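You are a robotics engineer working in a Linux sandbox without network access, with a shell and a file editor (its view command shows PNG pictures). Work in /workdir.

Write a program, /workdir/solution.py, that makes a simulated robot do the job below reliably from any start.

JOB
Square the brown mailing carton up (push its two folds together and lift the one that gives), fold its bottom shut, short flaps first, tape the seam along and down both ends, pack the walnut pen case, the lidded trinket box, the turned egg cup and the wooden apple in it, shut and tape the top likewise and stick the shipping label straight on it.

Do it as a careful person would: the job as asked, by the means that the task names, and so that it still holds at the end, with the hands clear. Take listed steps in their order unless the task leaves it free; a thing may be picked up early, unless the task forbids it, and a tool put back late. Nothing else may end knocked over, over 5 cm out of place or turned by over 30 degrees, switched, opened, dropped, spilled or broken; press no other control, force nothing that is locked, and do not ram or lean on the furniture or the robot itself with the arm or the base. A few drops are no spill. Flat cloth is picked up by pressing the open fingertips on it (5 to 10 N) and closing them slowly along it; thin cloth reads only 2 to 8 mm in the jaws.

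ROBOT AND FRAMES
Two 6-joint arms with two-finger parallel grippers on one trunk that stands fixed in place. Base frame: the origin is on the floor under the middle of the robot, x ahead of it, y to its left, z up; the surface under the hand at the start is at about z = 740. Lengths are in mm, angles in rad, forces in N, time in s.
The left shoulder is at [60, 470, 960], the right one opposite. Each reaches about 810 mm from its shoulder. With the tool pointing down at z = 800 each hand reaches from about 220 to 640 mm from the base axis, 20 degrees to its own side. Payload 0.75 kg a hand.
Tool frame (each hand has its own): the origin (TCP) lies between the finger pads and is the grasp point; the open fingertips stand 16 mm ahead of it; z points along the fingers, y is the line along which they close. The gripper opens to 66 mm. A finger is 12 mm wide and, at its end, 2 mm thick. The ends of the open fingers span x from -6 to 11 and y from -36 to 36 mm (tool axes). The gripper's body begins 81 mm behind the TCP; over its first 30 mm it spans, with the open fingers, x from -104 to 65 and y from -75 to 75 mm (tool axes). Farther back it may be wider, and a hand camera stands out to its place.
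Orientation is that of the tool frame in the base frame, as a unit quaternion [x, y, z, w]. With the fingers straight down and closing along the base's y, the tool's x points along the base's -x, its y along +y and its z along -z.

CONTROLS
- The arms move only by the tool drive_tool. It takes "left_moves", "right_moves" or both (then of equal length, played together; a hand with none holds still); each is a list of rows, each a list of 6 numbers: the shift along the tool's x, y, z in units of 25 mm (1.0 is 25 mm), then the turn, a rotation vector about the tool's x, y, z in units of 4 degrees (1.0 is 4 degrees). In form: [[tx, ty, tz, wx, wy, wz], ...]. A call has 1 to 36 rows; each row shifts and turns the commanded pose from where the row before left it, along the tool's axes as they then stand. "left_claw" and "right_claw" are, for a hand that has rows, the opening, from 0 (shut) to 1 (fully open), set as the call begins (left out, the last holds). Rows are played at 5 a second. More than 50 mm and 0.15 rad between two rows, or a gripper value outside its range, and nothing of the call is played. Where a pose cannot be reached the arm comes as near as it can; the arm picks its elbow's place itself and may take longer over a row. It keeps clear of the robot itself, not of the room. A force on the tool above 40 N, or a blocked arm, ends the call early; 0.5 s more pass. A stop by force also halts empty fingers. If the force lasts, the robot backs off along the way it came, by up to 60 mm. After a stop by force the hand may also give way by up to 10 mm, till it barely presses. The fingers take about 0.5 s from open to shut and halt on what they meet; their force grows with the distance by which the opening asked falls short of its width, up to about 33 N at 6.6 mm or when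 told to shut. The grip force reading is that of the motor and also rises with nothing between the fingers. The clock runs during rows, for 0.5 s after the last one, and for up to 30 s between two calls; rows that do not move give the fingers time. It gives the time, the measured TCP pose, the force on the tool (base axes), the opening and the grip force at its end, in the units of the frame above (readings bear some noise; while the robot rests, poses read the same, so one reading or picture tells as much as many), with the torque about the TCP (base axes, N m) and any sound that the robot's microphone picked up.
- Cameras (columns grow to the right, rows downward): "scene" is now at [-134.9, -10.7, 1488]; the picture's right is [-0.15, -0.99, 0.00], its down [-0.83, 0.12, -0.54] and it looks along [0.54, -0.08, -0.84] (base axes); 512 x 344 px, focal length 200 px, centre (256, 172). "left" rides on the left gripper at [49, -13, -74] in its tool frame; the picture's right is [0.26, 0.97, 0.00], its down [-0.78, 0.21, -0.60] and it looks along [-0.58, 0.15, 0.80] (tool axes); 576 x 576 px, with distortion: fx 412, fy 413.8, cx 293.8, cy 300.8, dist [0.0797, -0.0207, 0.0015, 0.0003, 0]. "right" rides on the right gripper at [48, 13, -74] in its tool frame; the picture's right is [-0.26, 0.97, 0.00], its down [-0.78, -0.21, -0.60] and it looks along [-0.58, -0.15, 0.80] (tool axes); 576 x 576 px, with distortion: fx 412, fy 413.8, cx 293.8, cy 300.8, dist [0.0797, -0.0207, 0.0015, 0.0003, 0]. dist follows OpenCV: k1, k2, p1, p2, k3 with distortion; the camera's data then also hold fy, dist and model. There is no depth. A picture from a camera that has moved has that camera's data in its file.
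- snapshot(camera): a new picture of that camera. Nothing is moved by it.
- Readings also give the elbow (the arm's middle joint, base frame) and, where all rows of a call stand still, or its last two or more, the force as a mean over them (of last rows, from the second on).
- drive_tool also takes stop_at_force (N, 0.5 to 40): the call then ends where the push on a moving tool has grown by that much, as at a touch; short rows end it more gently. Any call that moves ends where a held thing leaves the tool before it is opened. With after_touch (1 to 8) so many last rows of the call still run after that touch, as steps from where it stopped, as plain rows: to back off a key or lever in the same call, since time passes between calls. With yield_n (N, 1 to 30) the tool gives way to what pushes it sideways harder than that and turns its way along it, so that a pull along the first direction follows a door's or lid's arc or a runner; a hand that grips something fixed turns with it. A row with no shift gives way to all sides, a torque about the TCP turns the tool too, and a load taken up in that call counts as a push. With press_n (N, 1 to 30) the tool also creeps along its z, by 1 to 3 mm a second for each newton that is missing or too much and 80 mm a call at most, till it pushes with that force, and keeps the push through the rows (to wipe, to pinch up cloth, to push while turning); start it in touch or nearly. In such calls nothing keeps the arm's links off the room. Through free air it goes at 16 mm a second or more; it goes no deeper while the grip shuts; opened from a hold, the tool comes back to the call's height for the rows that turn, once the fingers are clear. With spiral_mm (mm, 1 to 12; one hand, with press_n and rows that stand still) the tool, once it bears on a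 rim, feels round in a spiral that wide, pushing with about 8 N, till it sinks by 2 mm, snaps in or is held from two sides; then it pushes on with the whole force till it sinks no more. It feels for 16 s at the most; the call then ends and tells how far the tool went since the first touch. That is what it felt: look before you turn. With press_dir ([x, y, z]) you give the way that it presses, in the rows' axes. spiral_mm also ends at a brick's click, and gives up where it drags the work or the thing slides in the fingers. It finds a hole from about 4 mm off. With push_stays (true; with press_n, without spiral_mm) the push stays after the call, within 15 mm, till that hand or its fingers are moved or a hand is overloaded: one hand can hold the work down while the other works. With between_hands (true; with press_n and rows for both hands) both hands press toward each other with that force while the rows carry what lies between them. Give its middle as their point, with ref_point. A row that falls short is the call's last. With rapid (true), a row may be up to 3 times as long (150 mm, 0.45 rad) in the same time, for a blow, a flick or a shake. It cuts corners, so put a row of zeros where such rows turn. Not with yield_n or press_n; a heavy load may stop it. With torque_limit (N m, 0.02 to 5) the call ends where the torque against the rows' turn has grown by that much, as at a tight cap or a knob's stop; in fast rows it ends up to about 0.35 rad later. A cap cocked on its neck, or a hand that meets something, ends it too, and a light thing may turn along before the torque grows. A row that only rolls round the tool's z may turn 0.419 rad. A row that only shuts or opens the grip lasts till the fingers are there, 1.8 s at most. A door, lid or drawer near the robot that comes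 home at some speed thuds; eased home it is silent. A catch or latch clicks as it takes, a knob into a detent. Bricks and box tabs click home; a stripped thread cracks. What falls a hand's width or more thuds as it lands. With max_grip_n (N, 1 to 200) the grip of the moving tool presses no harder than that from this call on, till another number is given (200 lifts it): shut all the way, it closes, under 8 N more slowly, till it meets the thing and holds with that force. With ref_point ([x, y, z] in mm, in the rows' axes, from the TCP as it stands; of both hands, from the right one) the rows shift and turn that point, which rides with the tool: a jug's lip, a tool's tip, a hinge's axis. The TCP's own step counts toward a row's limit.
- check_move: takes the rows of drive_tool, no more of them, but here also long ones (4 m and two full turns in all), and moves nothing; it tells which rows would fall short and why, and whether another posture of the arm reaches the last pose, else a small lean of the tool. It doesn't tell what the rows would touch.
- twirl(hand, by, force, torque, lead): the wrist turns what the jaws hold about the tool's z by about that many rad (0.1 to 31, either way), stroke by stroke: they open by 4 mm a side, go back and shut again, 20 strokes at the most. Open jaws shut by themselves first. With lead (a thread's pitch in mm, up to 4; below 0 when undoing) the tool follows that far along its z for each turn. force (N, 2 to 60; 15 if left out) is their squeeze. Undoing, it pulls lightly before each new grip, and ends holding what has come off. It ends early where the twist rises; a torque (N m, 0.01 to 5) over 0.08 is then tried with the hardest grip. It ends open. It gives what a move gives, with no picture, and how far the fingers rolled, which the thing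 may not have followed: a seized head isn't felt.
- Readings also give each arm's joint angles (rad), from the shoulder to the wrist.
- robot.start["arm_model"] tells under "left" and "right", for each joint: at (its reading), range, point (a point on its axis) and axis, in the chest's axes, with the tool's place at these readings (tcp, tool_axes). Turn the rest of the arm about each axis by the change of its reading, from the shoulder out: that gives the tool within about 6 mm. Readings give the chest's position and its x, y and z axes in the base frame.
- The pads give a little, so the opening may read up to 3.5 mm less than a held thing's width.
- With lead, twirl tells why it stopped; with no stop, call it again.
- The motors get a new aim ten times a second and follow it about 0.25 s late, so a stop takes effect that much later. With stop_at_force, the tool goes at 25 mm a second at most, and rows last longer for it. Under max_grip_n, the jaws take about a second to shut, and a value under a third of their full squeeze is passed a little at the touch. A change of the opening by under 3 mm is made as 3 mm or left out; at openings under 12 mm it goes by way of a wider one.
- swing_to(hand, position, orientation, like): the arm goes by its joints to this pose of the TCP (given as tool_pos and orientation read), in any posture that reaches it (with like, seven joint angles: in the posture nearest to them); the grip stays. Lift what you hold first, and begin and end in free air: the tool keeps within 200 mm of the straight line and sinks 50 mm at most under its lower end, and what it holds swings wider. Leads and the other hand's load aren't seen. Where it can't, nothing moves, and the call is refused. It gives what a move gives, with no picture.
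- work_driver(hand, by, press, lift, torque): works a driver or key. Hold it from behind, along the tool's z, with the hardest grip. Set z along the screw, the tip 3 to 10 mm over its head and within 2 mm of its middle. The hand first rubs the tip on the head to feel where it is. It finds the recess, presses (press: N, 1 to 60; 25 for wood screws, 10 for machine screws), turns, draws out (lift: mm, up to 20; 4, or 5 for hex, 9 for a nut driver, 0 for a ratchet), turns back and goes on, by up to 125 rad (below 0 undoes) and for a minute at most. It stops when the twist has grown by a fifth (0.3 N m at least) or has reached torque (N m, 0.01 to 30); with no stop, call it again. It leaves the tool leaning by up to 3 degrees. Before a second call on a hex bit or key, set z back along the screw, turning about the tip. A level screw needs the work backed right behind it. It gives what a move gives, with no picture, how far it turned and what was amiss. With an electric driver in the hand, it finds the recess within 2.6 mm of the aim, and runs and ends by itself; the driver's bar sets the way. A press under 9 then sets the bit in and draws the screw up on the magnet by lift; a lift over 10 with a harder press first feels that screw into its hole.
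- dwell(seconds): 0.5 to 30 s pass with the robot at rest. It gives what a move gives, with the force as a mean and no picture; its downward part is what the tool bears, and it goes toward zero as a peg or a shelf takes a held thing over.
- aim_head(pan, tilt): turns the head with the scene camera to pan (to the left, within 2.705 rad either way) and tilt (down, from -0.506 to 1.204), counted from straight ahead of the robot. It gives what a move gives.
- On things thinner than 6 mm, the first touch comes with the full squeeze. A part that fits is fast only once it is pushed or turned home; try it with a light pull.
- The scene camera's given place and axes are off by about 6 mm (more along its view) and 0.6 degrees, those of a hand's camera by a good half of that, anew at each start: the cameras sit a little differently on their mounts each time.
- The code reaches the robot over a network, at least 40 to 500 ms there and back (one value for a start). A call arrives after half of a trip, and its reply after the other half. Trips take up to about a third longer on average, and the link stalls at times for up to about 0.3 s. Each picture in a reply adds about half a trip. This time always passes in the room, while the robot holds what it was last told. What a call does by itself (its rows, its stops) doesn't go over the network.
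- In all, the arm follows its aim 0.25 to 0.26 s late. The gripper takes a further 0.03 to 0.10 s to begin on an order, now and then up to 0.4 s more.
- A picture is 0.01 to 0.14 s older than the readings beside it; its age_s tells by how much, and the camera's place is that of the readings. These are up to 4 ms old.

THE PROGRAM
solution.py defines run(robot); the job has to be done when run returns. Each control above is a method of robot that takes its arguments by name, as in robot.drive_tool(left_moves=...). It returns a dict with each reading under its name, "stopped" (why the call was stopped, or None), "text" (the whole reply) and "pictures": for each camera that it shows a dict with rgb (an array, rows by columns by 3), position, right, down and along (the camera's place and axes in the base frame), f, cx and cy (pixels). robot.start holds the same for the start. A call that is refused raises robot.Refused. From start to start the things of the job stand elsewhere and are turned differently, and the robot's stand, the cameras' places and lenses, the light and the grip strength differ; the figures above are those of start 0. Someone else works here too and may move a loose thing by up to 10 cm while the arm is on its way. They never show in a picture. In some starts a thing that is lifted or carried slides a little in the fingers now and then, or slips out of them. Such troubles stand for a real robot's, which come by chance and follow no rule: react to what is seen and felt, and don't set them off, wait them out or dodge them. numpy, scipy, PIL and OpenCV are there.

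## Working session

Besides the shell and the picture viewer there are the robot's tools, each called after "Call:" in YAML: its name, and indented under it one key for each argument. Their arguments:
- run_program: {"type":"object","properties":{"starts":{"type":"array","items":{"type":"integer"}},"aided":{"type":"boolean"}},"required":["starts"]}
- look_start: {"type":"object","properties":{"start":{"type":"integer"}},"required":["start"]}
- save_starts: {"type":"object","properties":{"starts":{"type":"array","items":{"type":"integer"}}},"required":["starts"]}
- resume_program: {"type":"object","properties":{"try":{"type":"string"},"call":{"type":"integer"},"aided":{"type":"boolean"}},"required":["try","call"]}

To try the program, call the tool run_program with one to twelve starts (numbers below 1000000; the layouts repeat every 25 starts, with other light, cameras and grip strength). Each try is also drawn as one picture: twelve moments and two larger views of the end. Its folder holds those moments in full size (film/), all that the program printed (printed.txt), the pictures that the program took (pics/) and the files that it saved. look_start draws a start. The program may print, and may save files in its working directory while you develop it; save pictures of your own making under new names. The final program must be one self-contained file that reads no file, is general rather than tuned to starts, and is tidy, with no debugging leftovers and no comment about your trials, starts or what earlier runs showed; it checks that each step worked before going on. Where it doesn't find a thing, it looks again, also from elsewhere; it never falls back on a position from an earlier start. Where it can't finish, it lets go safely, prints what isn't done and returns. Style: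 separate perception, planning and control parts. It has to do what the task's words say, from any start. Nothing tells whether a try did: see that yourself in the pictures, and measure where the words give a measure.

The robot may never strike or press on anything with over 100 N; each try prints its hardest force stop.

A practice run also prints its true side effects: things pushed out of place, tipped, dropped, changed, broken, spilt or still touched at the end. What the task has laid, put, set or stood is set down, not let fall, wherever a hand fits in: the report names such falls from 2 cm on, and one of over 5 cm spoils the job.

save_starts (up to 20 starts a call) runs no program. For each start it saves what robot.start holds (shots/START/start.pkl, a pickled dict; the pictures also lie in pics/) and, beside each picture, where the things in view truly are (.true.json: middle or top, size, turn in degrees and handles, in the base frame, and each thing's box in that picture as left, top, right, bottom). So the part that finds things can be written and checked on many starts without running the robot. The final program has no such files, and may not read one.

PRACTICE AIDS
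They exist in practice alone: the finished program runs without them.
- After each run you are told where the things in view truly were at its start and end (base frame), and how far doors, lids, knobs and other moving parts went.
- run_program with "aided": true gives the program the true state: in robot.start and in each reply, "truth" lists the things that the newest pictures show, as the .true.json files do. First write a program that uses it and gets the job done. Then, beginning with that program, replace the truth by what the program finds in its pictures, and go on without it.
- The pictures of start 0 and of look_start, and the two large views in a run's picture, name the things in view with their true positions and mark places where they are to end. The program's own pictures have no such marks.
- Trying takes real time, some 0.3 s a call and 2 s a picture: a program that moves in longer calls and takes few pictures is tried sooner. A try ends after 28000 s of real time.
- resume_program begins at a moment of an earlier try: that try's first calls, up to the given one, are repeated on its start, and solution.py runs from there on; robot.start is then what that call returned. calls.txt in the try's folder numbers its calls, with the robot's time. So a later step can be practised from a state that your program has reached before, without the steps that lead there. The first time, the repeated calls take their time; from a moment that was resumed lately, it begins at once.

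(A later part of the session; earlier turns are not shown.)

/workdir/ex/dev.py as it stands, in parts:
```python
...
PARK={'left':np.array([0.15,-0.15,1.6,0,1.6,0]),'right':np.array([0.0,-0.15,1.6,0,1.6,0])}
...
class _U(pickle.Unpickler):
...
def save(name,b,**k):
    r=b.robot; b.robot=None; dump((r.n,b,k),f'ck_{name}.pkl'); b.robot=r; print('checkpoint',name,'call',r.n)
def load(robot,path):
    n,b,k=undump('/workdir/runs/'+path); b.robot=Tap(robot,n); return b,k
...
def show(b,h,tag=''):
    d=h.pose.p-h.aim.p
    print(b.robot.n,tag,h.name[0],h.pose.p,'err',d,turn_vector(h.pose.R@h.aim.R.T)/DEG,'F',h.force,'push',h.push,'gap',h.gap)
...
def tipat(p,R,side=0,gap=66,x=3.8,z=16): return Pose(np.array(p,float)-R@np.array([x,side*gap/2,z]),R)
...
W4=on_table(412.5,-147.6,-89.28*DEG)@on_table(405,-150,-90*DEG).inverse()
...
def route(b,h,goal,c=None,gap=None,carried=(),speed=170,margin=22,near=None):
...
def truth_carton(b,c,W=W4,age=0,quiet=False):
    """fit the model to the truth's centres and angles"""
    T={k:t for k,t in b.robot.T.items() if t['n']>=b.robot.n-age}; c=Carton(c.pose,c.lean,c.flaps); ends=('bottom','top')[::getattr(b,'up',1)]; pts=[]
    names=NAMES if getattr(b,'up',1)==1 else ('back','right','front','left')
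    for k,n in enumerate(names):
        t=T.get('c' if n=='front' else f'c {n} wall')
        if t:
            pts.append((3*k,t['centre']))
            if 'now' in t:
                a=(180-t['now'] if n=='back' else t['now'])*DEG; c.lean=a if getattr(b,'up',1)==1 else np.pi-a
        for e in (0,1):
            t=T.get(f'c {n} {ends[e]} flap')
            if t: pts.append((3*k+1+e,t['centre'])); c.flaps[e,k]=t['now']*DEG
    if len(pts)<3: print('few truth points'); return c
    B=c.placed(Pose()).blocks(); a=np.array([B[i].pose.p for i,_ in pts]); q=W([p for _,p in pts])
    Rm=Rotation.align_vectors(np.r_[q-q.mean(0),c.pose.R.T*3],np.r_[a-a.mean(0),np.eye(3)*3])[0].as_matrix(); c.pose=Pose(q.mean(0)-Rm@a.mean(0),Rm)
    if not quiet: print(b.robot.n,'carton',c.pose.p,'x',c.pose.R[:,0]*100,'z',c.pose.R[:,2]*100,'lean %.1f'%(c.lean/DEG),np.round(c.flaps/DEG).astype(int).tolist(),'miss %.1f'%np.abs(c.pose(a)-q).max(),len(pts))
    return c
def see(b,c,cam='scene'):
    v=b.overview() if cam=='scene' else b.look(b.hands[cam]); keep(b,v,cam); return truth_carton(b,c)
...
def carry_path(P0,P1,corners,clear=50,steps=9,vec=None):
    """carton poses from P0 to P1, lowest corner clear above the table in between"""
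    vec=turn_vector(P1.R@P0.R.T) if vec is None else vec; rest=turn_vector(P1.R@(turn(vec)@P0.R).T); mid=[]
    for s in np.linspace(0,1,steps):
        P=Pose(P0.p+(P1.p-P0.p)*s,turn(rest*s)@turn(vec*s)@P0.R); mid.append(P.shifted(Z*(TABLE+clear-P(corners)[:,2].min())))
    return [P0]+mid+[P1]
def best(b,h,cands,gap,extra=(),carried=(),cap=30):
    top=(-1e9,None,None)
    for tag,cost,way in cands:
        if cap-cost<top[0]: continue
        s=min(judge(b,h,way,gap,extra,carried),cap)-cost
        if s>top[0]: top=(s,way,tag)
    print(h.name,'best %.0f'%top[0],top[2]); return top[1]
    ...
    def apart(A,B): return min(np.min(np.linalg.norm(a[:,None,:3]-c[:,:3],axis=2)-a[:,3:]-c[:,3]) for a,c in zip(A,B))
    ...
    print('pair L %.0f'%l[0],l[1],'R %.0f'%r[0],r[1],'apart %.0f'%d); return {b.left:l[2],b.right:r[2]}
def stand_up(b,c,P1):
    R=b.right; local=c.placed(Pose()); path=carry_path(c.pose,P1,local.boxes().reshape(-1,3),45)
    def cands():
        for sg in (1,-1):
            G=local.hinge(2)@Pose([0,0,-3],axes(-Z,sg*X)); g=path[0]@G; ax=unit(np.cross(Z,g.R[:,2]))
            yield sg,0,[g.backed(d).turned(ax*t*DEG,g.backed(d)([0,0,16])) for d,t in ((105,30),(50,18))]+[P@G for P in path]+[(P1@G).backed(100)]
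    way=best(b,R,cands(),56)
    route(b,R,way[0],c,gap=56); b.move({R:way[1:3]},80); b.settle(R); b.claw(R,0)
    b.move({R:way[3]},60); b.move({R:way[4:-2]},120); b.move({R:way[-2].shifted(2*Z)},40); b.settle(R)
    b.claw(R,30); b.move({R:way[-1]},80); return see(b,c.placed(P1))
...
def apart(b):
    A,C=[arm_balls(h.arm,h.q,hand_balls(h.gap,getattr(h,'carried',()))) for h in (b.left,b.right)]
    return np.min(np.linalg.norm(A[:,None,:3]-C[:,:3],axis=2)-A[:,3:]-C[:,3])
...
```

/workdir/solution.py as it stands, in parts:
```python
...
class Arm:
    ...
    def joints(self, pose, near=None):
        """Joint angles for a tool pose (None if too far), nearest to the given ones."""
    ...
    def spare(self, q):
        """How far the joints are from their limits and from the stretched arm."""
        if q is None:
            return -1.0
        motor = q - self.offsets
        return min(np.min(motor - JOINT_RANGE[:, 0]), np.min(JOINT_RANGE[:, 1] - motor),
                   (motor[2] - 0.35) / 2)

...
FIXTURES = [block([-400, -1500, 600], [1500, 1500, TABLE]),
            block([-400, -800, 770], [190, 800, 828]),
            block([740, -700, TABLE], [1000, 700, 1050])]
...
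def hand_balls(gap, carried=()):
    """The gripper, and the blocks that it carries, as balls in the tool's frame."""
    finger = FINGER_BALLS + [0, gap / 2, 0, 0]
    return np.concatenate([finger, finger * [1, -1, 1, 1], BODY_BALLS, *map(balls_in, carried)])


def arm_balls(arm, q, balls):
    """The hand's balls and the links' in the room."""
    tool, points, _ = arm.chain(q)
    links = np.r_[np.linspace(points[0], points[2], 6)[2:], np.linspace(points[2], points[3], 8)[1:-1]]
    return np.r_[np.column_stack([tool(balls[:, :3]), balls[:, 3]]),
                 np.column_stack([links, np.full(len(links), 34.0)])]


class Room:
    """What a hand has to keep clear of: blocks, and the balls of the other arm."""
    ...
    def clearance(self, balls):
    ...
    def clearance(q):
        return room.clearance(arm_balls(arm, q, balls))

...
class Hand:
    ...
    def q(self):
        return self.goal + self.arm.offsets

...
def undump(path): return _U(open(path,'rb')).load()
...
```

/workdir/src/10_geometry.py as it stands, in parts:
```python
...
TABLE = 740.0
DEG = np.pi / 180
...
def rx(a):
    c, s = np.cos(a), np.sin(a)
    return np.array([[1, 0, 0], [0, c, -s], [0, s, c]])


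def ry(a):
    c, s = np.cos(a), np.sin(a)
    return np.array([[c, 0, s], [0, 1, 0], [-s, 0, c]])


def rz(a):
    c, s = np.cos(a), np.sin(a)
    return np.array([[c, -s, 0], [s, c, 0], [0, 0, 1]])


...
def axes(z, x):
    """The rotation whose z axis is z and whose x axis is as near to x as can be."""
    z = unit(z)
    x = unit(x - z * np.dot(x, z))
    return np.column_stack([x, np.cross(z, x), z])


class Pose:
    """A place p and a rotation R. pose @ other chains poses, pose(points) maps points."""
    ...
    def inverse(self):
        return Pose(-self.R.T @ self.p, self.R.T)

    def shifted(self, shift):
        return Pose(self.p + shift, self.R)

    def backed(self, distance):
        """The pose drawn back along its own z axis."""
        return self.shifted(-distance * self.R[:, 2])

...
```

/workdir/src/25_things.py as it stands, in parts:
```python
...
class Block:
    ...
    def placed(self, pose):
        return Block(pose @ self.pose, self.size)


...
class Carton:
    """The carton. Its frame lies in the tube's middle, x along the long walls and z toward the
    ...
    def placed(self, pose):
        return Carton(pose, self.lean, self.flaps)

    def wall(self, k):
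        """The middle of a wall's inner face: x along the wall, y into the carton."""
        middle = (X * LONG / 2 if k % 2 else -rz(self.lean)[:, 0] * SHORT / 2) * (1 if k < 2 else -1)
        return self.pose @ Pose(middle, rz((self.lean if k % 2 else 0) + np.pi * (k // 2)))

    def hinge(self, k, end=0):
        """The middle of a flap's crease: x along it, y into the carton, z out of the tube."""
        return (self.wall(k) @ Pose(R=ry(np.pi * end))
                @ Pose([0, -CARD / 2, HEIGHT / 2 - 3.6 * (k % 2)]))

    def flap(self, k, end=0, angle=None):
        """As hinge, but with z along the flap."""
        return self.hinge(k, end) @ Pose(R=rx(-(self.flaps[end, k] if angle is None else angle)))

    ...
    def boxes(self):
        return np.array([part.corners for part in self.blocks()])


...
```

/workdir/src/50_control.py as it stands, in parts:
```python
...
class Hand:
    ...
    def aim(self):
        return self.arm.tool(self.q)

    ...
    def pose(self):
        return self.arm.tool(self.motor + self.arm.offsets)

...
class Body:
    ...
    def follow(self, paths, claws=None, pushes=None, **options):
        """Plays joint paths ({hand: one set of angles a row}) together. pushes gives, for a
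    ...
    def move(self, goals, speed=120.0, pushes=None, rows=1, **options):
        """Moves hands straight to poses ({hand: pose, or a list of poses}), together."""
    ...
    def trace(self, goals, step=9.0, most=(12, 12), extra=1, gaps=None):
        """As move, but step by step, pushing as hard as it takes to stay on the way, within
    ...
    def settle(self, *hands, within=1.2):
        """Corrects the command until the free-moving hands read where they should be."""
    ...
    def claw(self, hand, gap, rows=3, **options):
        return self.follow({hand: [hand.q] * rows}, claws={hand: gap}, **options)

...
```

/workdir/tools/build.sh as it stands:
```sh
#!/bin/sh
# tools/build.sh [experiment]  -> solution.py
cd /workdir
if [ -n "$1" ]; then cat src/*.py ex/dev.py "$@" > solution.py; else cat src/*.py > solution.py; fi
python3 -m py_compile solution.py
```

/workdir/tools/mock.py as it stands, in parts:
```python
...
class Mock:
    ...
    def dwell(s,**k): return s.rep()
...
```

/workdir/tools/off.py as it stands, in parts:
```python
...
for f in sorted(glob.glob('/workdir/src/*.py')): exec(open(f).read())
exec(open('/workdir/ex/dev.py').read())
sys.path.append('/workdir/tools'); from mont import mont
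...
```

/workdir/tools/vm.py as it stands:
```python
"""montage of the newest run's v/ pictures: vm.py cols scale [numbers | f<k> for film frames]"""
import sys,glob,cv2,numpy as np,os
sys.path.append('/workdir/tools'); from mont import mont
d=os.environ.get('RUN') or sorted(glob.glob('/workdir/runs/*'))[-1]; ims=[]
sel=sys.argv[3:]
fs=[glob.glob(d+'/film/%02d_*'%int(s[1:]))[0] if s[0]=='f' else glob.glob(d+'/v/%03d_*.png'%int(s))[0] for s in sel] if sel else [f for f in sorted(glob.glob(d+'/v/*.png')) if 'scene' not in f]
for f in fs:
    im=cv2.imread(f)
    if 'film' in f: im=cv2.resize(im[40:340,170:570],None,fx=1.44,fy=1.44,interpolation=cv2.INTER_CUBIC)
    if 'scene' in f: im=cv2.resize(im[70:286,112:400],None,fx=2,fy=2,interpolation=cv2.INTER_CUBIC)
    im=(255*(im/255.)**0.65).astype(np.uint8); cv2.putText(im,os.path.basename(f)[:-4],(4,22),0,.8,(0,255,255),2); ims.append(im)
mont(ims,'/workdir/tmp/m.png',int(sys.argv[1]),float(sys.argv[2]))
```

Call:
resume_program:
  try: "047_start4"
  call: 268
  aided: true

```text
start 4: the program ran to its end; ended at 528 s after 36 calls; force stops 0; side effects: order label is still touched; picture: runs/048_start4/film.png
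truly, at the start (base frame, mm): brown mailing carton middle [405.0, -150.0, 742.0], turned -90.0 degrees; walnut pen case middle [667.0, -227.0, 753.0], turned -71.0 degrees; brown mailing carton inside top [360.0, -150.0, 813.0], turned -90.0 degrees; lidded trinket box middle [514.0, 12.0, 761.0], turned -66.0 degrees; turned egg cup middle [420.0, 12.0, 761.0], turned 89.0 degrees; wooden apple middle [360.0, 170.0, 760.0], turned -154.0 degrees; shipping label middle [598.0, 80.0, 815.0], turned -90.0 degrees; brown mailing carton front bottom flap middle [319.0, -150.0, 742.0], turned to 0.0 degrees (shut 90.0, open 0.0); brown mailing carton back bottom flap middle [319.0, -290.0, 751.0], turned to 0.0 degrees (shut 90.0, open 0.0); brown mailing carton back wall middle [405.0, -290.0, 751.0], turned to 178.0 degrees (shut 90.0, open 0.0); brown mailing carton left bottom flap middle [323.0, -115.0, 748.0], turned to 0.0 degrees (shut 90.0, open 0.0); brown mailing carton left wall middle [405.0, -115.0, 748.0], turned to 2.0 degrees (shut 90.0, open 0.0); brown mailing carton front top flap middle [491.0, -150.0, 742.0], turned to 0.0 degrees (shut 90.0, open 0.0); brown mailing carton back top flap middle [491.0, -290.0, 751.0], turned to 0.0 degrees (shut 90.0, open 0.0); brown mailing carton left top flap middle [487.0, -115.0, 748.0], turned to 0.0 degrees (shut 90.0, open 0.0); red tape gun middle [434.0, -526.0, 769.0], turned 10.0 degrees
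truly, at the end (base frame, mm): brown mailing carton middle [313.0, -142.0, 861.0], turned -43.0 degrees; walnut pen case middle [667.0, -227.0, 753.0], turned -71.0 degrees; brown mailing carton inside top [362.0, -89.0, 906.0], turned -43.0 degrees; lidded trinket box middle [517.0, 31.0, 761.0], turned -61.0 degrees; wooden apple middle [360.0, 170.0, 760.0], turned -154.0 degrees; shipping label middle [530.0, 81.0, 889.0], turned -90.0 degrees; brown mailing carton back bottom flap middle [387.0, -62.0, 912.0], turned to 90.3 degrees (shut 90.0, open 0.0); label feeder middle [631.0, 80.0, 777.0], turned -90.0 degrees; brown mailing carton left bottom flap middle [310.0, -41.0, 908.0], turned to 89.9 degrees (shut 90.0, open 0.0); brown mailing carton left wall middle [283.0, -16.0, 861.0], turned to 89.8 degrees (shut 90.0, open 0.0); brown mailing carton front bottom flap middle [337.0, -115.0, 912.0], turned to 90.3 degrees (shut 90.0, open 0.0); brown mailing carton left top flap middle [284.0, -17.0, 779.0], turned to 1.2 degrees (shut 90.0, open 0.0); brown mailing carton front top flap middle [314.0, -141.0, 775.0], turned to 1.6 degrees (shut 90.0, open 0.0); red tape gun middle [433.0, -525.0, 769.0], turned 10.0 degrees; three-armed yoke middle [615.0, 399.0, 751.0], turned 180.0 degrees; leaflet middle [819.0, -220.0, 873.0], turned -90.0 degrees
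truly, parts that move: brown mailing carton front bottom flap turns from 90 (shut) to 0 (open) degrees: 0 at the start, 0 to 90.3 on the way, 90.3 at the end; brown mailing carton back bottom flap turns from 90 (shut) to 0 (open) degrees: 0 at the start, 0 to 90.3 on the way, 90.3 at the end; brown mailing carton back wall turns from 90 (shut) to 0 (open) degrees: 178 at the start, 90.2 to 178 on the way, 90.2 at the end; brown mailing carton left bottom flap turns from 90 (shut) to 0 (open) degrees: 0 at the start, 0 to 90 on the way, 89.9 at the end; brown mailing carton left wall turns from 90 (shut) to 0 (open) degrees: 2 at the start, 2 to 89.8 on the way, 89.8 at the end; brown mailing carton front top flap turns from 90 (shut) to 0 (open) degrees: 0 at the start, 0 to 1.8 on the way, 1.6 at the end; brown mailing carton back top flap turns from 90 (shut) to 0 (open) degrees: 0 at the start, -0.3 to 0 on the way, -0.3 at the end; brown mailing carton left top flap turns from 90 (shut) to 0 (open) degrees: 0 at the start, 0 to 1.3 on the way, 1.2 at the end
279  r [ 404.1 -547.1  768.4] err [-2.2  0.9 -0.6] [0.2 0.5 0. ] F [ 1.7 -0.9  1.6] push [0. 0. 0.] gap 21.7
283 snap scene  fbf=90 ftf=2 rbf=90 rtf=0 rw=90 ('c', [313.0, -142.0, 861.0], -43.0, 90) ('red tape gun', [433.0, -525.0, 769.0], 10.0, 0)
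285 snap left  bbf=90 bw=90 fbf=90 ftf=2 lbf=90 ltf=1 lw=90 ('c', [313.0, -142.0, 861.0], -43.0, 90) ('red tape gun', [433.0, -525.0, 769.0], 10.0, 0)
287 snap right  bbf=90 bw=90 fbf=90 ftf=2 lbf=90 ltf=1 lw=90 rbf=90 rtf=0 rw=90 ('c', [313.0, -142.0, 861.0], -43.0, 90)
290 snap left  bbf=90 btf=-0 bw=90 fbf=90 lbf=90 ltf=1 lw=90 rbf=90 ('c', [313.0, -142.0, 861.0], -43.0, 90)
checkpoint taped call 290
left best 0 -1
294 snap left  bbf=90 bw=90 fbf=90 lbf=90 ltf=1 lw=90 rbf=90 rtf=0 rw=90 ('c', [313.0, -142.0, 861.0], -43.0, 90)
297 snap left  bbf=90 bw=90 fbf=90 lbf=90 ltf=1 lw=90 rbf=90 rtf=0 rw=90 ('c', [313.0, -142.0, 861.0], -43.0, 90)
298  l [560.1  87.4 827.5] err [ 1.7 -0.7  5. ] [ 0.  -0.8 -0.2] F [0.9 1.6 6. ] push [0. 0. 0.] gap 0.0
299 snap left  bbf=90 bw=90 fbf=90 lbf=90 ltf=1 lw=90 rbf=90 rtf=0 rw=90 ('c', [313.0, -142.0, 861.0], -43.0, 90)
299 label [  2.9 -16.3  41.6] [600.0, 80.0, 823.0] [60.0, 100.0, 0.0] -90.0 0 [815.0, 831.0] 0.0
300  l [549.2  87.1 844.3] err [ 0.7 -0.9  1.8] [-0.3 -0.1  0.2] F [ 2.8 -3.7 -2. ] push [0. 0. 0.] gap 0.0
301 snap left  bbf=90 bw=90 fbf=90 lbf=90 ltf=1 lw=90 rbf=90 rtf=0 rw=90 ('c', [313.0, -142.0, 861.0], -43.0, 90)
301 label [ 3.1 -8.1 43.7] [587.0, 80.0, 831.0] [60.0, 100.0, 0.0] -90.0 18 [815.0, 847.0] 0.0
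303 snap left  bbf=90 bw=90 fbf=90 lbf=90 ltf=1 lw=90 rbf=90 rtf=0 rw=90 ('c', [313.0, -142.0, 861.0], -43.0, 90)
303 label [ 3.1  6.2 44.1] [530.0, 81.0, 889.0] [60.0, 100.0, 0.0] -90.0 37 [860.0, 918.0] 0.0
304 snap scene  bbf=90 bw=90 fbf=90 lbf=90 ltf=1 lw=90 rbf=90 rtf=0 rw=90 ('c', [313.0, -142.0, 861.0], -43.0, 90)
checkpoint label call 304
```

```bash
cd /workdir && python3 tools/vm.py 3 .72 285 287 290 294 299 303
```

```text
(no output)
```

View /workdir/tmp/m.png

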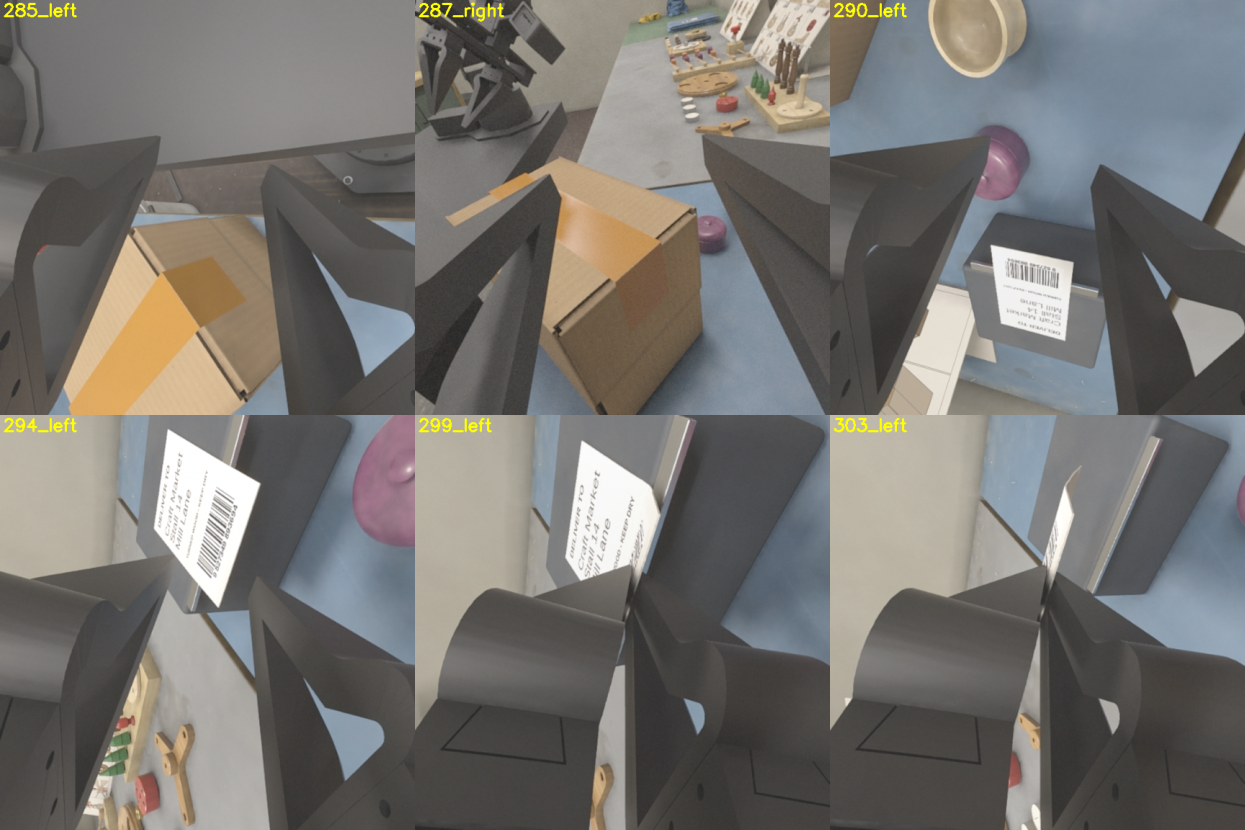

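```bash
cd /workdir
python3 -c "
import cv2
im=cv2.imread('runs/048_start4/film.png'); cv2.imwrite('tmp/m.png',im[600:])
"; grep -il goal runs/048_start4/*.txt shots/4/pics/*.json; python3 - <<'E'
import pickle,glob
for f in ('10_geometry','20_arm','25_things','30_camera'): exec(open(f'/workdir/src/{f}.py').read())
d=pickle.load(open('/workdir/runs/048_start4/v/304_scene.pkl','rb')) if 0 else None
E
```

```text
(no output)
```

View /workdir/tmp/m.png

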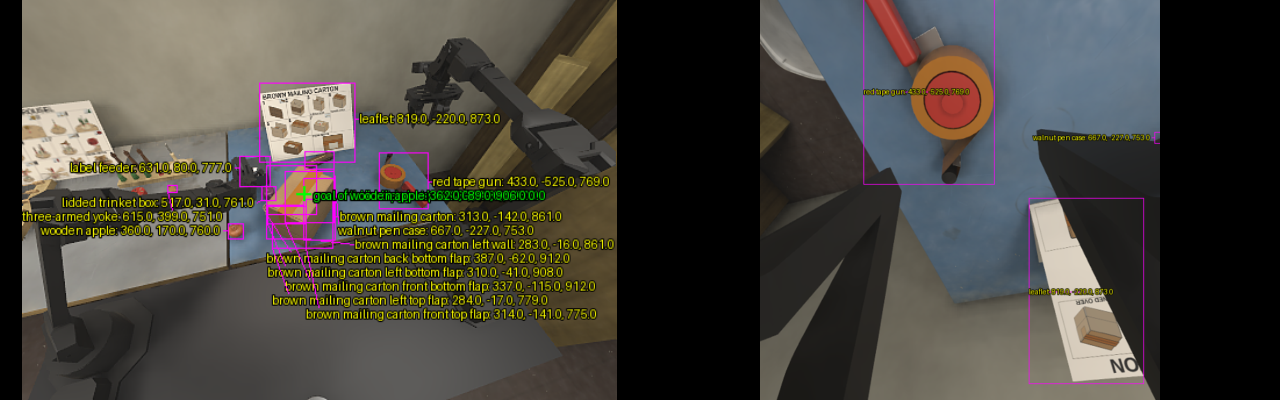

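```bash
cd /workdir && cat > ex/e24.py <<'E'
def run(robot):
    b,k=load(robot,'048_start4/ck_label.pkl'); c=k['c']; L,R=b.left,b.right; W=k['W']
    def lab(cam='scene'):
        see(b,c,cam); t=b.robot.T['shipping label']; print(b.robot.n,'label',c.pose.inverse()(W4(t['centre'])),'yaw',t['yaw'],t['tilt'],t['foot_top_z'],L.gap)
    Rm=c.pose.R@W4.R.T@W[1].R; y=33
    at=lambda a: tipat(c.pose([50-80*np.cos(a*DEG),y,52.2+2+80*np.sin(a*DEG)]),Rm)
    route(b,L,at(40).shifted(25*Z),c); b.settle(L); lab()
    b.move({L:at(40)},20); lab('left'); b.move({L:[at(a) for a in (30,20,10,3)]},20); b.settle(L); lab('left')
    Rr=c.pose.R@ry(15*DEG)@axes(-Z,X); P=lambda x,dy=0,z=0: tipat(c.pose([x,y+dy,52.2+z]),Rr)
    route(b,R,P(38,0,30),c,gap=30); b.move({R:P(38)},30); b.move({R:P(38)},rows=4,pushes={R:-5*Z}); print(apart(b)); show(b,R); lab('right')
    b.claw(L,8); lab('left'); b.move({L:L.aim.shifted(c.pose.R@[-25,0,2])},15); show(b,L); lab('left'); b.move({L:L.aim.backed(70)}); lab('left'); route(b,L,PARK['left'],c)
    b.trace({R:P(38)}); save('tacked',b,c=c)
    for x in (10,-15,-42):
        b.move({R:R.aim.shifted(8*Z)},30,pushes={R:0*Z}); b.move({R:P(x,0,8)},50); b.move({R:P(x)},20); b.move({R:P(x)},rows=3,pushes={R:-5*Z}); lab()
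    b.move({R:R.aim.shifted(120*Z)},60,pushes={R:0*Z}); lab('right'); b.robot.dwell(seconds=10); lab('right')
E
tools/build.sh ex/e24.py && python3 tools/mock.py | grep -v label | tail -8
```

```text
Traceback (most recent call last):
  File "/workdir/tools/mock.py", line 55, in <module>
    m=Mock(); run(m); print('mock ok, time',m.t)
              ~~~^^^
  File "<string>", line 1269, in run
  File "<string>", line 943, in move
  File "<string>", line 627, in straight_paths
Failed: the left arm can't pass [374. -43. 992.]
```

```bash
cd /workdir && cat > /tmp/t.py <<'E'
exec(open('/workdir/solution.py').read())
n,b,k=undump('/workdir/runs/048_start4/ck_label.pkl'); c=k['c']; L=b.left; W=k['W']; print(L.q)
np.set_printoptions(precision=2)
for dz in (0,-70):
 for y in (33,-33):
  for ex in (0,10):
    Rm=c.pose.R@ry(ex*DEG)@W4.R.T@W[1].R
    at=lambda a: tipat(c.pose([50-80*np.cos(a*DEG),y,dz+52.2+2+80*np.sin(a*DEG)]),Rm)
    print(dz,y,ex,[L.arm.joints(at(a))[3:] for a in (40,3)])
E
python3 /tmp/t.py
```

```text
[ 1.   0.6  1.6 -1.4  0.8 -2.8]
0 33 0 [array([-1.52,  0.36, -3.  ]), array([-1.91,  0.4 , -2.57])]
0 33 10 [array([-0.78,  0.44,  2.55]), array([-1.12,  0.35,  2.92])]
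0 -33 0 [array([-1.36,  0.48, -3.11]), array([-1.65,  0.49, -2.77])]
0 -33 10 [array([-0.81,  0.57,  2.63]), array([-1.05,  0.48,  2.91])]
-70 33 0 [array([-1.99,  0.39, -2.5 ]), array([-2.24,  0.48, -2.2 ])]
-70 33 10 [array([-1.17,  0.33,  2.97]), array([-1.63,  0.32, -2.82])]
-70 -33 0 [array([-1.7 ,  0.47, -2.73]), array([-1.94,  0.53, -2.44])]
-70 -33 10 [array([-1.07,  0.46,  2.93]), array([-1.38,  0.42, -3.  ])]
```

```bash
cd /workdir && sed -i 's/Rm=c.pose.R@W4.R.T@W\[1\].R/Rm=c.pose.R@ry(-3*DEG)@W4.R.T@W[1].R/' ex/e24.py && tools/build.sh ex/e24.py && python3 tools/mock.py | grep -v label | tail -8
```

```text
46.723897532753796
checkpoint tacked call 332
mock ok, time 53.2
```

Call:
resume_program:
  try: "048_start4"
  call: 304
  aided: true

```text
start 4: the program ran to its end; ended at 603 s after 43 calls; force stops 0; side effects: none; picture: runs/049_start4/film.png
truly, at the start (base frame, mm): brown mailing carton middle [405.0, -150.0, 742.0], turned -90.0 degrees; walnut pen case middle [667.0, -227.0, 753.0], turned -71.0 degrees; brown mailing carton inside top [360.0, -150.0, 813.0], turned -90.0 degrees; lidded trinket box middle [514.0, 12.0, 761.0], turned -66.0 degrees; turned egg cup middle [420.0, 12.0, 761.0], turned 89.0 degrees; wooden apple middle [360.0, 170.0, 760.0], turned -154.0 degrees; shipping label middle [598.0, 80.0, 815.0], turned -90.0 degrees; brown mailing carton front bottom flap middle [319.0, -150.0, 742.0], turned to 0.0 degrees (shut 90.0, open 0.0); brown mailing carton back bottom flap middle [319.0, -290.0, 751.0], turned to 0.0 degrees (shut 90.0, open 0.0); brown mailing carton back wall middle [405.0, -290.0, 751.0], turned to 178.0 degrees (shut 90.0, open 0.0); brown mailing carton left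 bottom flap middle [323.0, -115.0, 748.0], turned to 0.0 degrees (shut 90.0, open 0.0); brown mailing carton left wall middle [405.0, -115.0, 748.0], turned to 2.0 degrees (shut 90.0, open 0.0); brown mailing carton front top flap middle [491.0, -150.0, 742.0], turned to 0.0 degrees (shut 90.0, open 0.0); brown mailing carton back top flap middle [491.0, -290.0, 751.0], turned to 0.0 degrees (shut 90.0, open 0.0); brown mailing carton left top flap middle [487.0, -115.0, 748.0], turned to 0.0 degrees (shut 90.0, open 0.0); red tape gun middle [434.0, -526.0, 769.0], turned 10.0 degrees
truly, at the end (base frame, mm): brown mailing carton middle [304.0, -131.0, 861.0], turned -41.0 degrees; walnut pen case middle [667.0, -227.0, 753.0], turned -71.0 degrees; brown mailing carton inside top [351.0, -77.0, 906.0], turned -41.0 degrees; lidded trinket box middle [517.0, 31.0, 761.0], turned -61.0 degrees; turned egg cup middle [424.0, 37.0, 761.0], turned 88.0 degrees; wooden apple middle [360.0, 170.0, 760.0], turned -154.0 degrees; shipping label middle [372.0, -52.0, 914.0], turned -131.0 degrees; brown mailing carton back bottom flap middle [375.0, -49.0, 912.0], turned to 90.3 degrees (shut 90.0, open 0.0); brown mailing carton left bottom flap middle [297.0, -30.0, 908.0], turned to 90.0 degrees (shut 90.0, open 0.0); brown mailing carton front bottom flap middle [327.0, -104.0, 912.0], turned to 90.2 degrees (shut 90.0, open 0.0); brown mailing carton back wall middle [398.0, -22.0, 861.0], turned to 90.2 degrees (shut 90.0, open 0.0); brown mailing carton left wall middle [270.0, -7.0, 861.0], turned to 89.8 degrees (shut 90.0, open 0.0); brown mailing carton left top flap middle [271.0, -7.0, 779.0], turned to 1.2 degrees (shut 90.0, open 0.0); brown mailing carton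 front top flap middle [304.0, -131.0, 775.0], turned to 0.5 degrees (shut 90.0, open 0.0); label feeder middle [631.0, 80.0, 777.0], turned -90.0 degrees; three-armed yoke middle [615.0, 399.0, 751.0], turned 180.0 degrees
truly, parts that move: brown mailing carton front bottom flap turns from 90 (shut) to 0 (open) degrees: 0 at the start, 0 to 90.3 on the way, 90.2 at the end; brown mailing carton back bottom flap turns from 90 (shut) to 0 (open) degrees: 0 at the start, 0 to 90.3 on the way, 90.3 at the end; brown mailing carton back wall turns from 90 (shut) to 0 (open) degrees: 178 at the start, 90.2 to 178 on the way, 90.2 at the end; brown mailing carton left bottom flap turns from 90 (shut) to 0 (open) degrees: 0 at the start, 0 to 90 on the way, 90 at the end; brown mailing carton left wall turns from 90 (shut) to 0 (open) degrees: 2 at the start, 2 to 89.8 on the way, 89.8 at the end; brown mailing carton front top flap turns from 90 (shut) to 0 (open) degrees: 0 at the start, -0.4 to 1.6 on the way, 0.5 at the end; brown mailing carton back top flap turns from 90 (shut) to 0 (open) degrees: 0 at the start, 0 to 0 on the way, 0 at the end; brown mailing carton left top flap turns from 90 (shut) to 0 (open) degrees: 0 at the start, 0 to 1.2 on the way, 1.2 at the end
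.4 -66.8   0.1] z [ -0.    0.1 100. ] lean 89.8 [[90, 90, 90, 90], [2, 0, 0, 1]] miss 0.6 8
310 label [ 11.5  31.9 111.8] yaw -133.0 35 [946.0, 1000.0] 0.0
312 carton [368.8 -86.9 861.2] x [ 74.5 -66.7  -0. ] z [  0.   0. 100.] lean 89.8 [[90, 90, 90, 90], [2, 0, 0, 1]] miss 0.6 9
312 label [12.1 31.2 87.8] yaw -133.0 35 [921.0, 976.0] 0.0
314 carton [368.7 -86.9 861.2] x [ 74.4 -66.8   0.1] z [ -0.    0.1 100. ] lean 89.8 [[90, 90, 90, 90], [2, 0, 0, 1]] miss 0.6 8
314 label [ 0.9 33.1 60.8] yaw -133.0 1 [914.0, 929.0] 0.0
58.708883630881374
317  r [418.8 -87.8 931.8] err [-0.6  0.2  1.9] [ 0.5  0.  -0.1] F [ 2.7  1.  17.6] push [-0. -0. -5.] gap 29.3
318 carton [369.4 -84.9 861.3] x [ 74.5 -66.8   0.3] z [ -0.2   0.1 100. ] lean 89.8 [[90, 90, 90, 90], [0, 0, 0, 1]] miss 0.6 8
318 label [ 0.2 33.8 59.8] yaw -133.0 0 [914.0, 928.0] 0.0
320 carton [369.4 -84.9 861.3] x [ 74.5 -66.8   0.3] z [ -0.2   0.1 100. ] lean 89.8 [[90, 90, 90, 90], [0, 0, 0, 1]] miss 0.6 8
320 label [-0.5 34.5 56.8] yaw -133.0 0 [914.0, 923.0] 8.0
321  l [342.5 -12.7 931. ] err [0.9 0.5 2.7] [-0.3  0.1 -0.1] F [ 1.3 -3.6 -1.6] push [0. 0. 0.] gap 8.0
322 carton [369.4 -84.9 861.3] x [ 74.5 -66.8   0.3] z [ -0.2   0.1 100. ] lean 89.8 [[90, 90, 90, 90], [0, 0, 0, 1]] miss 0.6 8
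322 label [-1.2 33.9 52.8] yaw -133.0 0 [913.0, 915.0] 8.0
324 carton [369.3 -84.9 861.3] x [ 74.5 -66.7   0.2] z [ -0.2   0.1 100. ] lean 89.8 [[90, 90, 90, 90], [0, 0, 0, 1]] miss 0.6 8
324 label [-1.2 33.9 52.8] yaw -133.0 0 [913.0, 915.0] 8.0
checkpoint tacked call 328
333 carton [358.2 -74.3 861.2] x [ 76.5 -64.4   0. ] z [ -0.1  -0.  100. ] lean 89.8 [[90, 90, 90, 90], [0, 0, 0, 1]] miss 0.5 8
333 label [-18.2  34.6  52.8] yaw -131.0 0 [913.0, 915.0] 8.0
338 carton [359.2 -73.2 861.2] x [ 76.4 -64.5  -0.1] z [  0.2   0.1 100. ] lean 89.8 [[90, 90, 90, 90], [0, 0, 0, 1]] miss 0.6 8
338 label [-18.1  36.   52.8] yaw -131.0 0 [913.0, 915.0] 8.0
343 carton [358.6 -73.7 861.3] x [ 76.6 -64.3   0.1] z [ -0.1  -0.  100. ] lean 89.8 [[90, 90, 90, 90], [0, 0, 0, 1]] miss 0.4 8
343 label [-17.5  35.3  52.8] yaw -131.0 0 [913.0, 915.0] 8.0
345 carton [357.6 -74.8 861.3] x [ 76.6 -64.3   0.1] z [ -0.1   0.1 100. ] lean 89.8 [[90, 90, 90, 90], [0, 0, 0, 1]] miss 0.5 8
345 label [-17.5  33.8  52.8] yaw -131.0 0 [913.0, 915.0] 8.0
347 carton [357.6 -74.8 861.3] x [ 76.6 -64.3   0.1] z [ -0.1   0.1 100. ] lean 89.8 [[90, 90, 90, 90], [0, 0, 0, 1]] miss 0.5 8
347 label [-17.5  33.8  52.8] yaw -131.0 0 [913.0, 915.0] 8.0
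```

```bash
cd /workdir
grep -n "" runs/018_start4/printed.txt | head -24 | cut -c1-170
cat > ex/e25.py <<'E'
def flap_grip(c,k,a,s,side,sg,depth=24):
    z=-(np.sign(s or 1)*X*np.sin(side*DEG)+Z*np.cos(side*DEG))
    return c.flap(k,0,a*DEG)@tipat([s,0,71-depth],axes(z,sg*np.cross(Y,z)))
def bend(b,c,ks,ss,side,A):
    W={}
    for h,k,s in zip((b.left,b.right),ks,ss):
        a0=c.flaps[0,k]/DEG
        W[h]=best(b,h,[(sg,0,[flap_grip(c,k,a0,s,side,sg).backed(50)]+[flap_grip(c,k,a,s,side,sg) for a in np.linspace(a0,A,9)]) for sg in (1,-1)],26)
    for h in W: route(b,h,W[h][0],c,gap=26)
    b.move({h:W[h][1] for h in W},60); b.settle(*W); print('apart',apart(b))
    b.follow({h:[h.q]*3 for h in W},{h:0 for h in W})
    for i,j in ((2,6),(6,10)): b.trace({h:W[h][i:j] for h in W},most=(6,8)); show(b,b.left); show(b,b.right); see(b,c)
    b.move({h:W[h][-4] for h in W},60,pushes={h:0*Z for h in W}); b.follow({h:[h.q]*3 for h in W},{h:30 for h in W}); b.move({h:h.aim.backed(60) for h in W})
    return see(b,c)
def run(robot):
    b,k=load(robot,'048_start4/ck_taped.pkl'); c=k['c']; L,R=b.left,b.right; c=see(b,c)
    local=c.placed(Pose()); corners=local.boxes().reshape(-1,3)
    P1=Pose([385,-115,TABLE+73.4],rz(-45*DEG)@rx(-np.pi/2)); path=carry_path(c.pose,P1,corners,22,7); W={}; N={}
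    for h,e in ((L,-1),(R,1)):
        def cands():
            for t0 in (-12,0,12):
                ts=np.interp(np.arange(len(path)),[1,len(path)-2],[t0,14])*DEG
                w=[P@tipat([e*108.4,-28,22],axes(-e*X*np.cos(t)+Y*np.sin(t),Y),x=3.8+4.6*np.clip(t/.1,-1,1)) for P,t in zip(path,ts)]
                yield t0,abs(t0-14)*.1,[w[0].backed(25)]+w+[w[-1].backed(25)]
        W[h]=best(b,h,cands(),36); N[h]=[P.R[:,0]*e for P in path]
    for h in W: route(b,h,W[h][0],c,gap=36)
    b.move({h:W[h][1].shifted(5*N[h][0]) for h in W},60); b.settle(*W)
    b.move({h:W[h][1] for h in W},20,rows=8,pushes={h:-7*N[h][0] for h in W}); show(b,L); show(b,R)
    b.move({h:W[h][2] for h in W},50); see(b,c)
    b.move({h:W[h][3:-2] for h in W},70,pushes={h:-7*N[h][-1] for h in W}); see(b,c.placed(path[-2]))
    b.move({h:W[h][-2] for h in W},30); show(b,L); show(b,R)
    b.move({h:W[h][-2].shifted(3*N[h][-1]) for h in W},20,rows=6,pushes={h:0*Z for h in W}); b.move({h:W[h][-1] for h in W},60)
    route(b,L,PARK['left'],c.placed(P1)); c=see(b,c.placed(P1))
    b.up=-1; c=Carton(c.pose@Pose(R=rx(np.pi)),np.pi-c.lean,c.flaps[::-1,[2,1,0,3]]); c=see(b,c); save('lying',b,c=c)
    c=stand_up(b,c,Pose([365,-80,TABLE+52.2],rz(-45*DEG)),2 if c.wall(2).p[2]>c.wall(0).p[2] else 0); save('upright',b,c=c)
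    c=bend(b,c,(2,0),(60,60),35,-100); save('long',b,c=c)
    c=bend(b,c,(3,1),(0,0),0,-80); save('splayed',b,c=c)
E
python3 - <<'E'
import re
s=open('/workdir/ex/dev.py').read()
s=s.replace("def stand_up(b,c,P1):","def stand_up(b,c,P1,k=2):").replace("G=local.hinge(2)@Pose([0,0,-3],axes(-Z,sg*X)); g=path[0]@G","G=local.hinge(k)@Pose([0,0,-3],axes(-Z,sg*X)); g=path[0]@G")
s=s.replace("a=(180-t['now'] if n=='back' else t['now'])*DEG","a=(180-t['now'] if n=='back' else t['now'])*DEG")
open('/workdir/ex/dev.py','w').write(s)
E
tools/build.sh ex/e25.py && python3 tools/mock.py | tail -22
```

```text
1:10 1.5 [ 401.5 -393.6  743.1]
2:13 [  3.  -13.3  -2.7] [ 401.5 -393.   753.9] 2.0
3:20 [  2.4 -19.3  -1.1] [ 401.1 -392.6  754.3] 6.7
4:54 14 r [ 401.5 -393.3  784.4] err [-2.1  0.5 -0.2] [-0.1  0.1 -0.2] F [  2.  -17.9  -0.4] gap 66.1
5:55 snap scene  bbf=0 bw=167 fbf=0 lbf=0 ltf=0 lw=13 rbf=-0 rtf=-0 rw=13 ('red tape gun', [434.0, -526.0, 769.0], 10.0, 0)
6:56 25 r [ 404.2 -384.9  809. ] err [0.7 1.1 0.6] [ 0.3 -0.1 -0.5] F [-0.3 -7.5 -0.5] gap 66.1
7:57 snap scene  bbf=0 btf=0 bw=156 fbf=0 lbf=0 ltf=0 lw=24 rbf=-0 rtf=-0 rw=24
8:58 50 r [ 404.5 -351.9  856. ] err [ 1.5 -0.1  3.1] [ 0.3 -0.5 -0.5] F [ 1.8 -5.3  0.3] gap 66.1
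9:59 snap scene  bbf=0 btf=0 bw=131 fbf=0 lbf=0 ltf=0 lw=49 rbf=-0 rtf=-0 rw=49
10:60 78 r [ 401.5 -292.9  882.8] err [-0.8  1.4  2.6] [ 0.3 -0.5  0.2] F [-1.2 -2.5  1.3] gap 66.1
11:61 snap scene  bbf=0 bw=105 fbf=0 lbf=0 ltf=0 lw=76 rbf=-0 rtf=-0 rw=75 ('c', [406.0, -149.0, 747.0], -89.0, 2)
12:checkpoint sq80 call 61
13:63 snap scene  bbf=0 btf=0 bw=155 fbf=0 ftf=0 lbf=-0 ltf=-0 lw=25 rbf=-0 rw=25
14:65 snap scene  bbf=0 btf=0 bw=155 fbf=0 ftf=0 lbf=-0 ltf=-0 lw=25 rbf=-0 rw=25
left best -25 12
right best -1000 12
goal clearance left -25Traceback (most recent call last):
  File "/workdir/tools/mock.py", line 55, in <module>
    m=Mock(); run(m); print('mock ok, time',m.t)
              ~~~^^^
  File "<string>", line 1291, in run
  File "<string>", line 943, in move
  File "<string>", line 627, in straight_paths
Failed: the right arm can't pass [ 451. -196.  943.]
```

```bash
cd /workdir && cat > /tmp/t.py <<'E'
exec(open('/workdir/solution.py').read())
n,b,k=undump('/workdir/runs/048_start4/ck_taped.pkl'); c=k['c']; L,R=b.left,b.right
np.set_printoptions(precision=2)
local=c.placed(Pose()); corners=local.boxes().reshape(-1,3)
for yaw,p in ((-45,(385,-115)),(-60,(385,-100)),(-75,(390,-100))):
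 P1=Pose([*p,TABLE+73.4],rz(yaw*DEG)@rx(-np.pi/2)); path=carry_path(c.pose,P1,corners,22,7)
 for h,e in ((L,-1),(R,1)):
  for t0 in (-12,0,12):
    ts=np.interp(np.arange(len(path)),[1,len(path)-2],[t0,14])*DEG
    w=[P@tipat([e*108.4,-28,22],axes(-e*X*np.cos(t)+Y*np.sin(t),Y),x=3.8+4.6*np.clip(t/.1,-1,1)) for P,t in zip(path,ts)]
    w=[w[0].backed(25)]+w+[w[-1].backed(25)]
    Q=[h.arm.joints(P) for P in w]; room=Room(FIXTURES)
    print(yaw,h.name,t0,[None if q is None else q[3:] for q in (Q[1],Q[5],Q[-2])],'spare %.2f'%min(h.arm.spare(q) for q in Q),[int(room.clearance(arm_balls(h.arm,q,hand_balls(36)))) for q in (Q[0],Q[1],Q[-2],Q[-1]) if q is not None])
E
python3 /tmp/t.py | sed 's/array//g'
```

```text
-45 left -12 [([-2.73,  1.22,  1.42]), ([-2.42,  1.08,  1.98]), ([-2.56,  0.9 ,  2.87])] spare 0.21 [-25, -17, 21, 12]
-45 left 0 [([-2.38,  1.24,  1.27]), ([-2.24,  1.  ,  1.84]), ([-2.56,  0.9 ,  2.87])] spare 0.21 [-25, -25, 21, 12]
-45 left 12 [([-2.07,  1.29,  1.09]), ([-2.05,  0.96,  1.69]), ([-2.56,  0.9 ,  2.87])] spare 0.21 [-25, -25, 21, 12]
-45 right -12 [([1.28, 2.25, 2.69]), ([ 1.32,  2.07, -2.84]), ([ 1.13,  1.95, -2.09])] spare -1.00 [63, 62, 58]
-45 right 0 [([1.24, 2.05, 2.5 ]), ([ 1.27,  1.97, -2.9 ]), ([ 1.13,  1.95, -2.09])] spare -0.07 [63, 63, 62, 58]
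-45 right 12 [([1.29, 1.87, 2.37]), ([ 1.23,  1.87, -2.94]), ([ 1.13,  1.95, -2.09])] spare -0.07 [63, 63, 62, 58]
-60 left -12 [([-2.73,  1.22,  1.42]), ([-2.68,  0.94,  2.1 ]), ([ 3.07,  0.9 , -3.11])] spare -0.11 [-25, -17, 46, 40]
-60 left 0 [([-2.38,  1.24,  1.27]), ([-2.47,  0.85,  1.94]), ([ 3.07,  0.9 , -3.11])] spare -0.11 [-25, -25, 46, 40]
-60 left 12 [([-2.07,  1.29,  1.09]), ([-2.24,  0.79,  1.76]), ([ 3.07,  0.9 , -3.11])] spare -0.11 [-25, -25, 46, 40]
-60 right -12 [([1.28, 2.25, 2.69]), ([ 1.36,  1.97, -2.97]), ([ 1.19,  1.65, -2.29])] spare -1.00 [63, 62, 68]
-60 right 0 [([1.24, 2.05, 2.5 ]), ([ 1.33,  1.87, -3.  ]), ([ 1.19,  1.65, -2.29])] spare 0.01 [63, 63, 62, 68]
-60 right 12 [([1.29, 1.87, 2.37]), ([ 1.3 ,  1.77, -3.02]), ([ 1.19,  1.65, -2.29])] spare 0.04 [63, 63, 62, 68]
-75 left -12 [([-2.73,  1.22,  1.42]), ([-2.98,  0.78,  2.26]), ([ 2.45,  0.91, -2.82])] spare -0.03 [-25, -17, 62, 68]
-75 left 0 [([-2.38,  1.24,  1.27]), ([-2.75,  0.67,  2.08]), ([ 2.45,  0.91, -2.82])] spare -0.07 [-25, -25, 62, 68]
-75 left 12 [([-2.07,  1.29,  1.09]), ([-2.48,  0.59,  1.85]), ([ 2.45,  0.91, -2.82])] spare -0.13 [-25, -25, 62, 68]
-75 right -12 [([1.28, 2.25, 2.69]), ([ 1.42,  1.9 , -3.09]), ([ 1.34,  1.44, -2.46])] spare -1.00 [63, 62, 68]
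-75 right 0 [([1.24, 2.05, 2.5 ]), ([ 1.4 ,  1.8 , -3.11]), ([ 1.34,  1.44, -2.46])] spare -0.04 [63, 63, 62, 68]
-75 right 12 [([1.29, 1.87, 2.37]), ([ 1.39,  1.7 , -3.12]), ([ 1.34,  1.44, -2.46])] spare -0.05 [63, 63, 62, 68]
```

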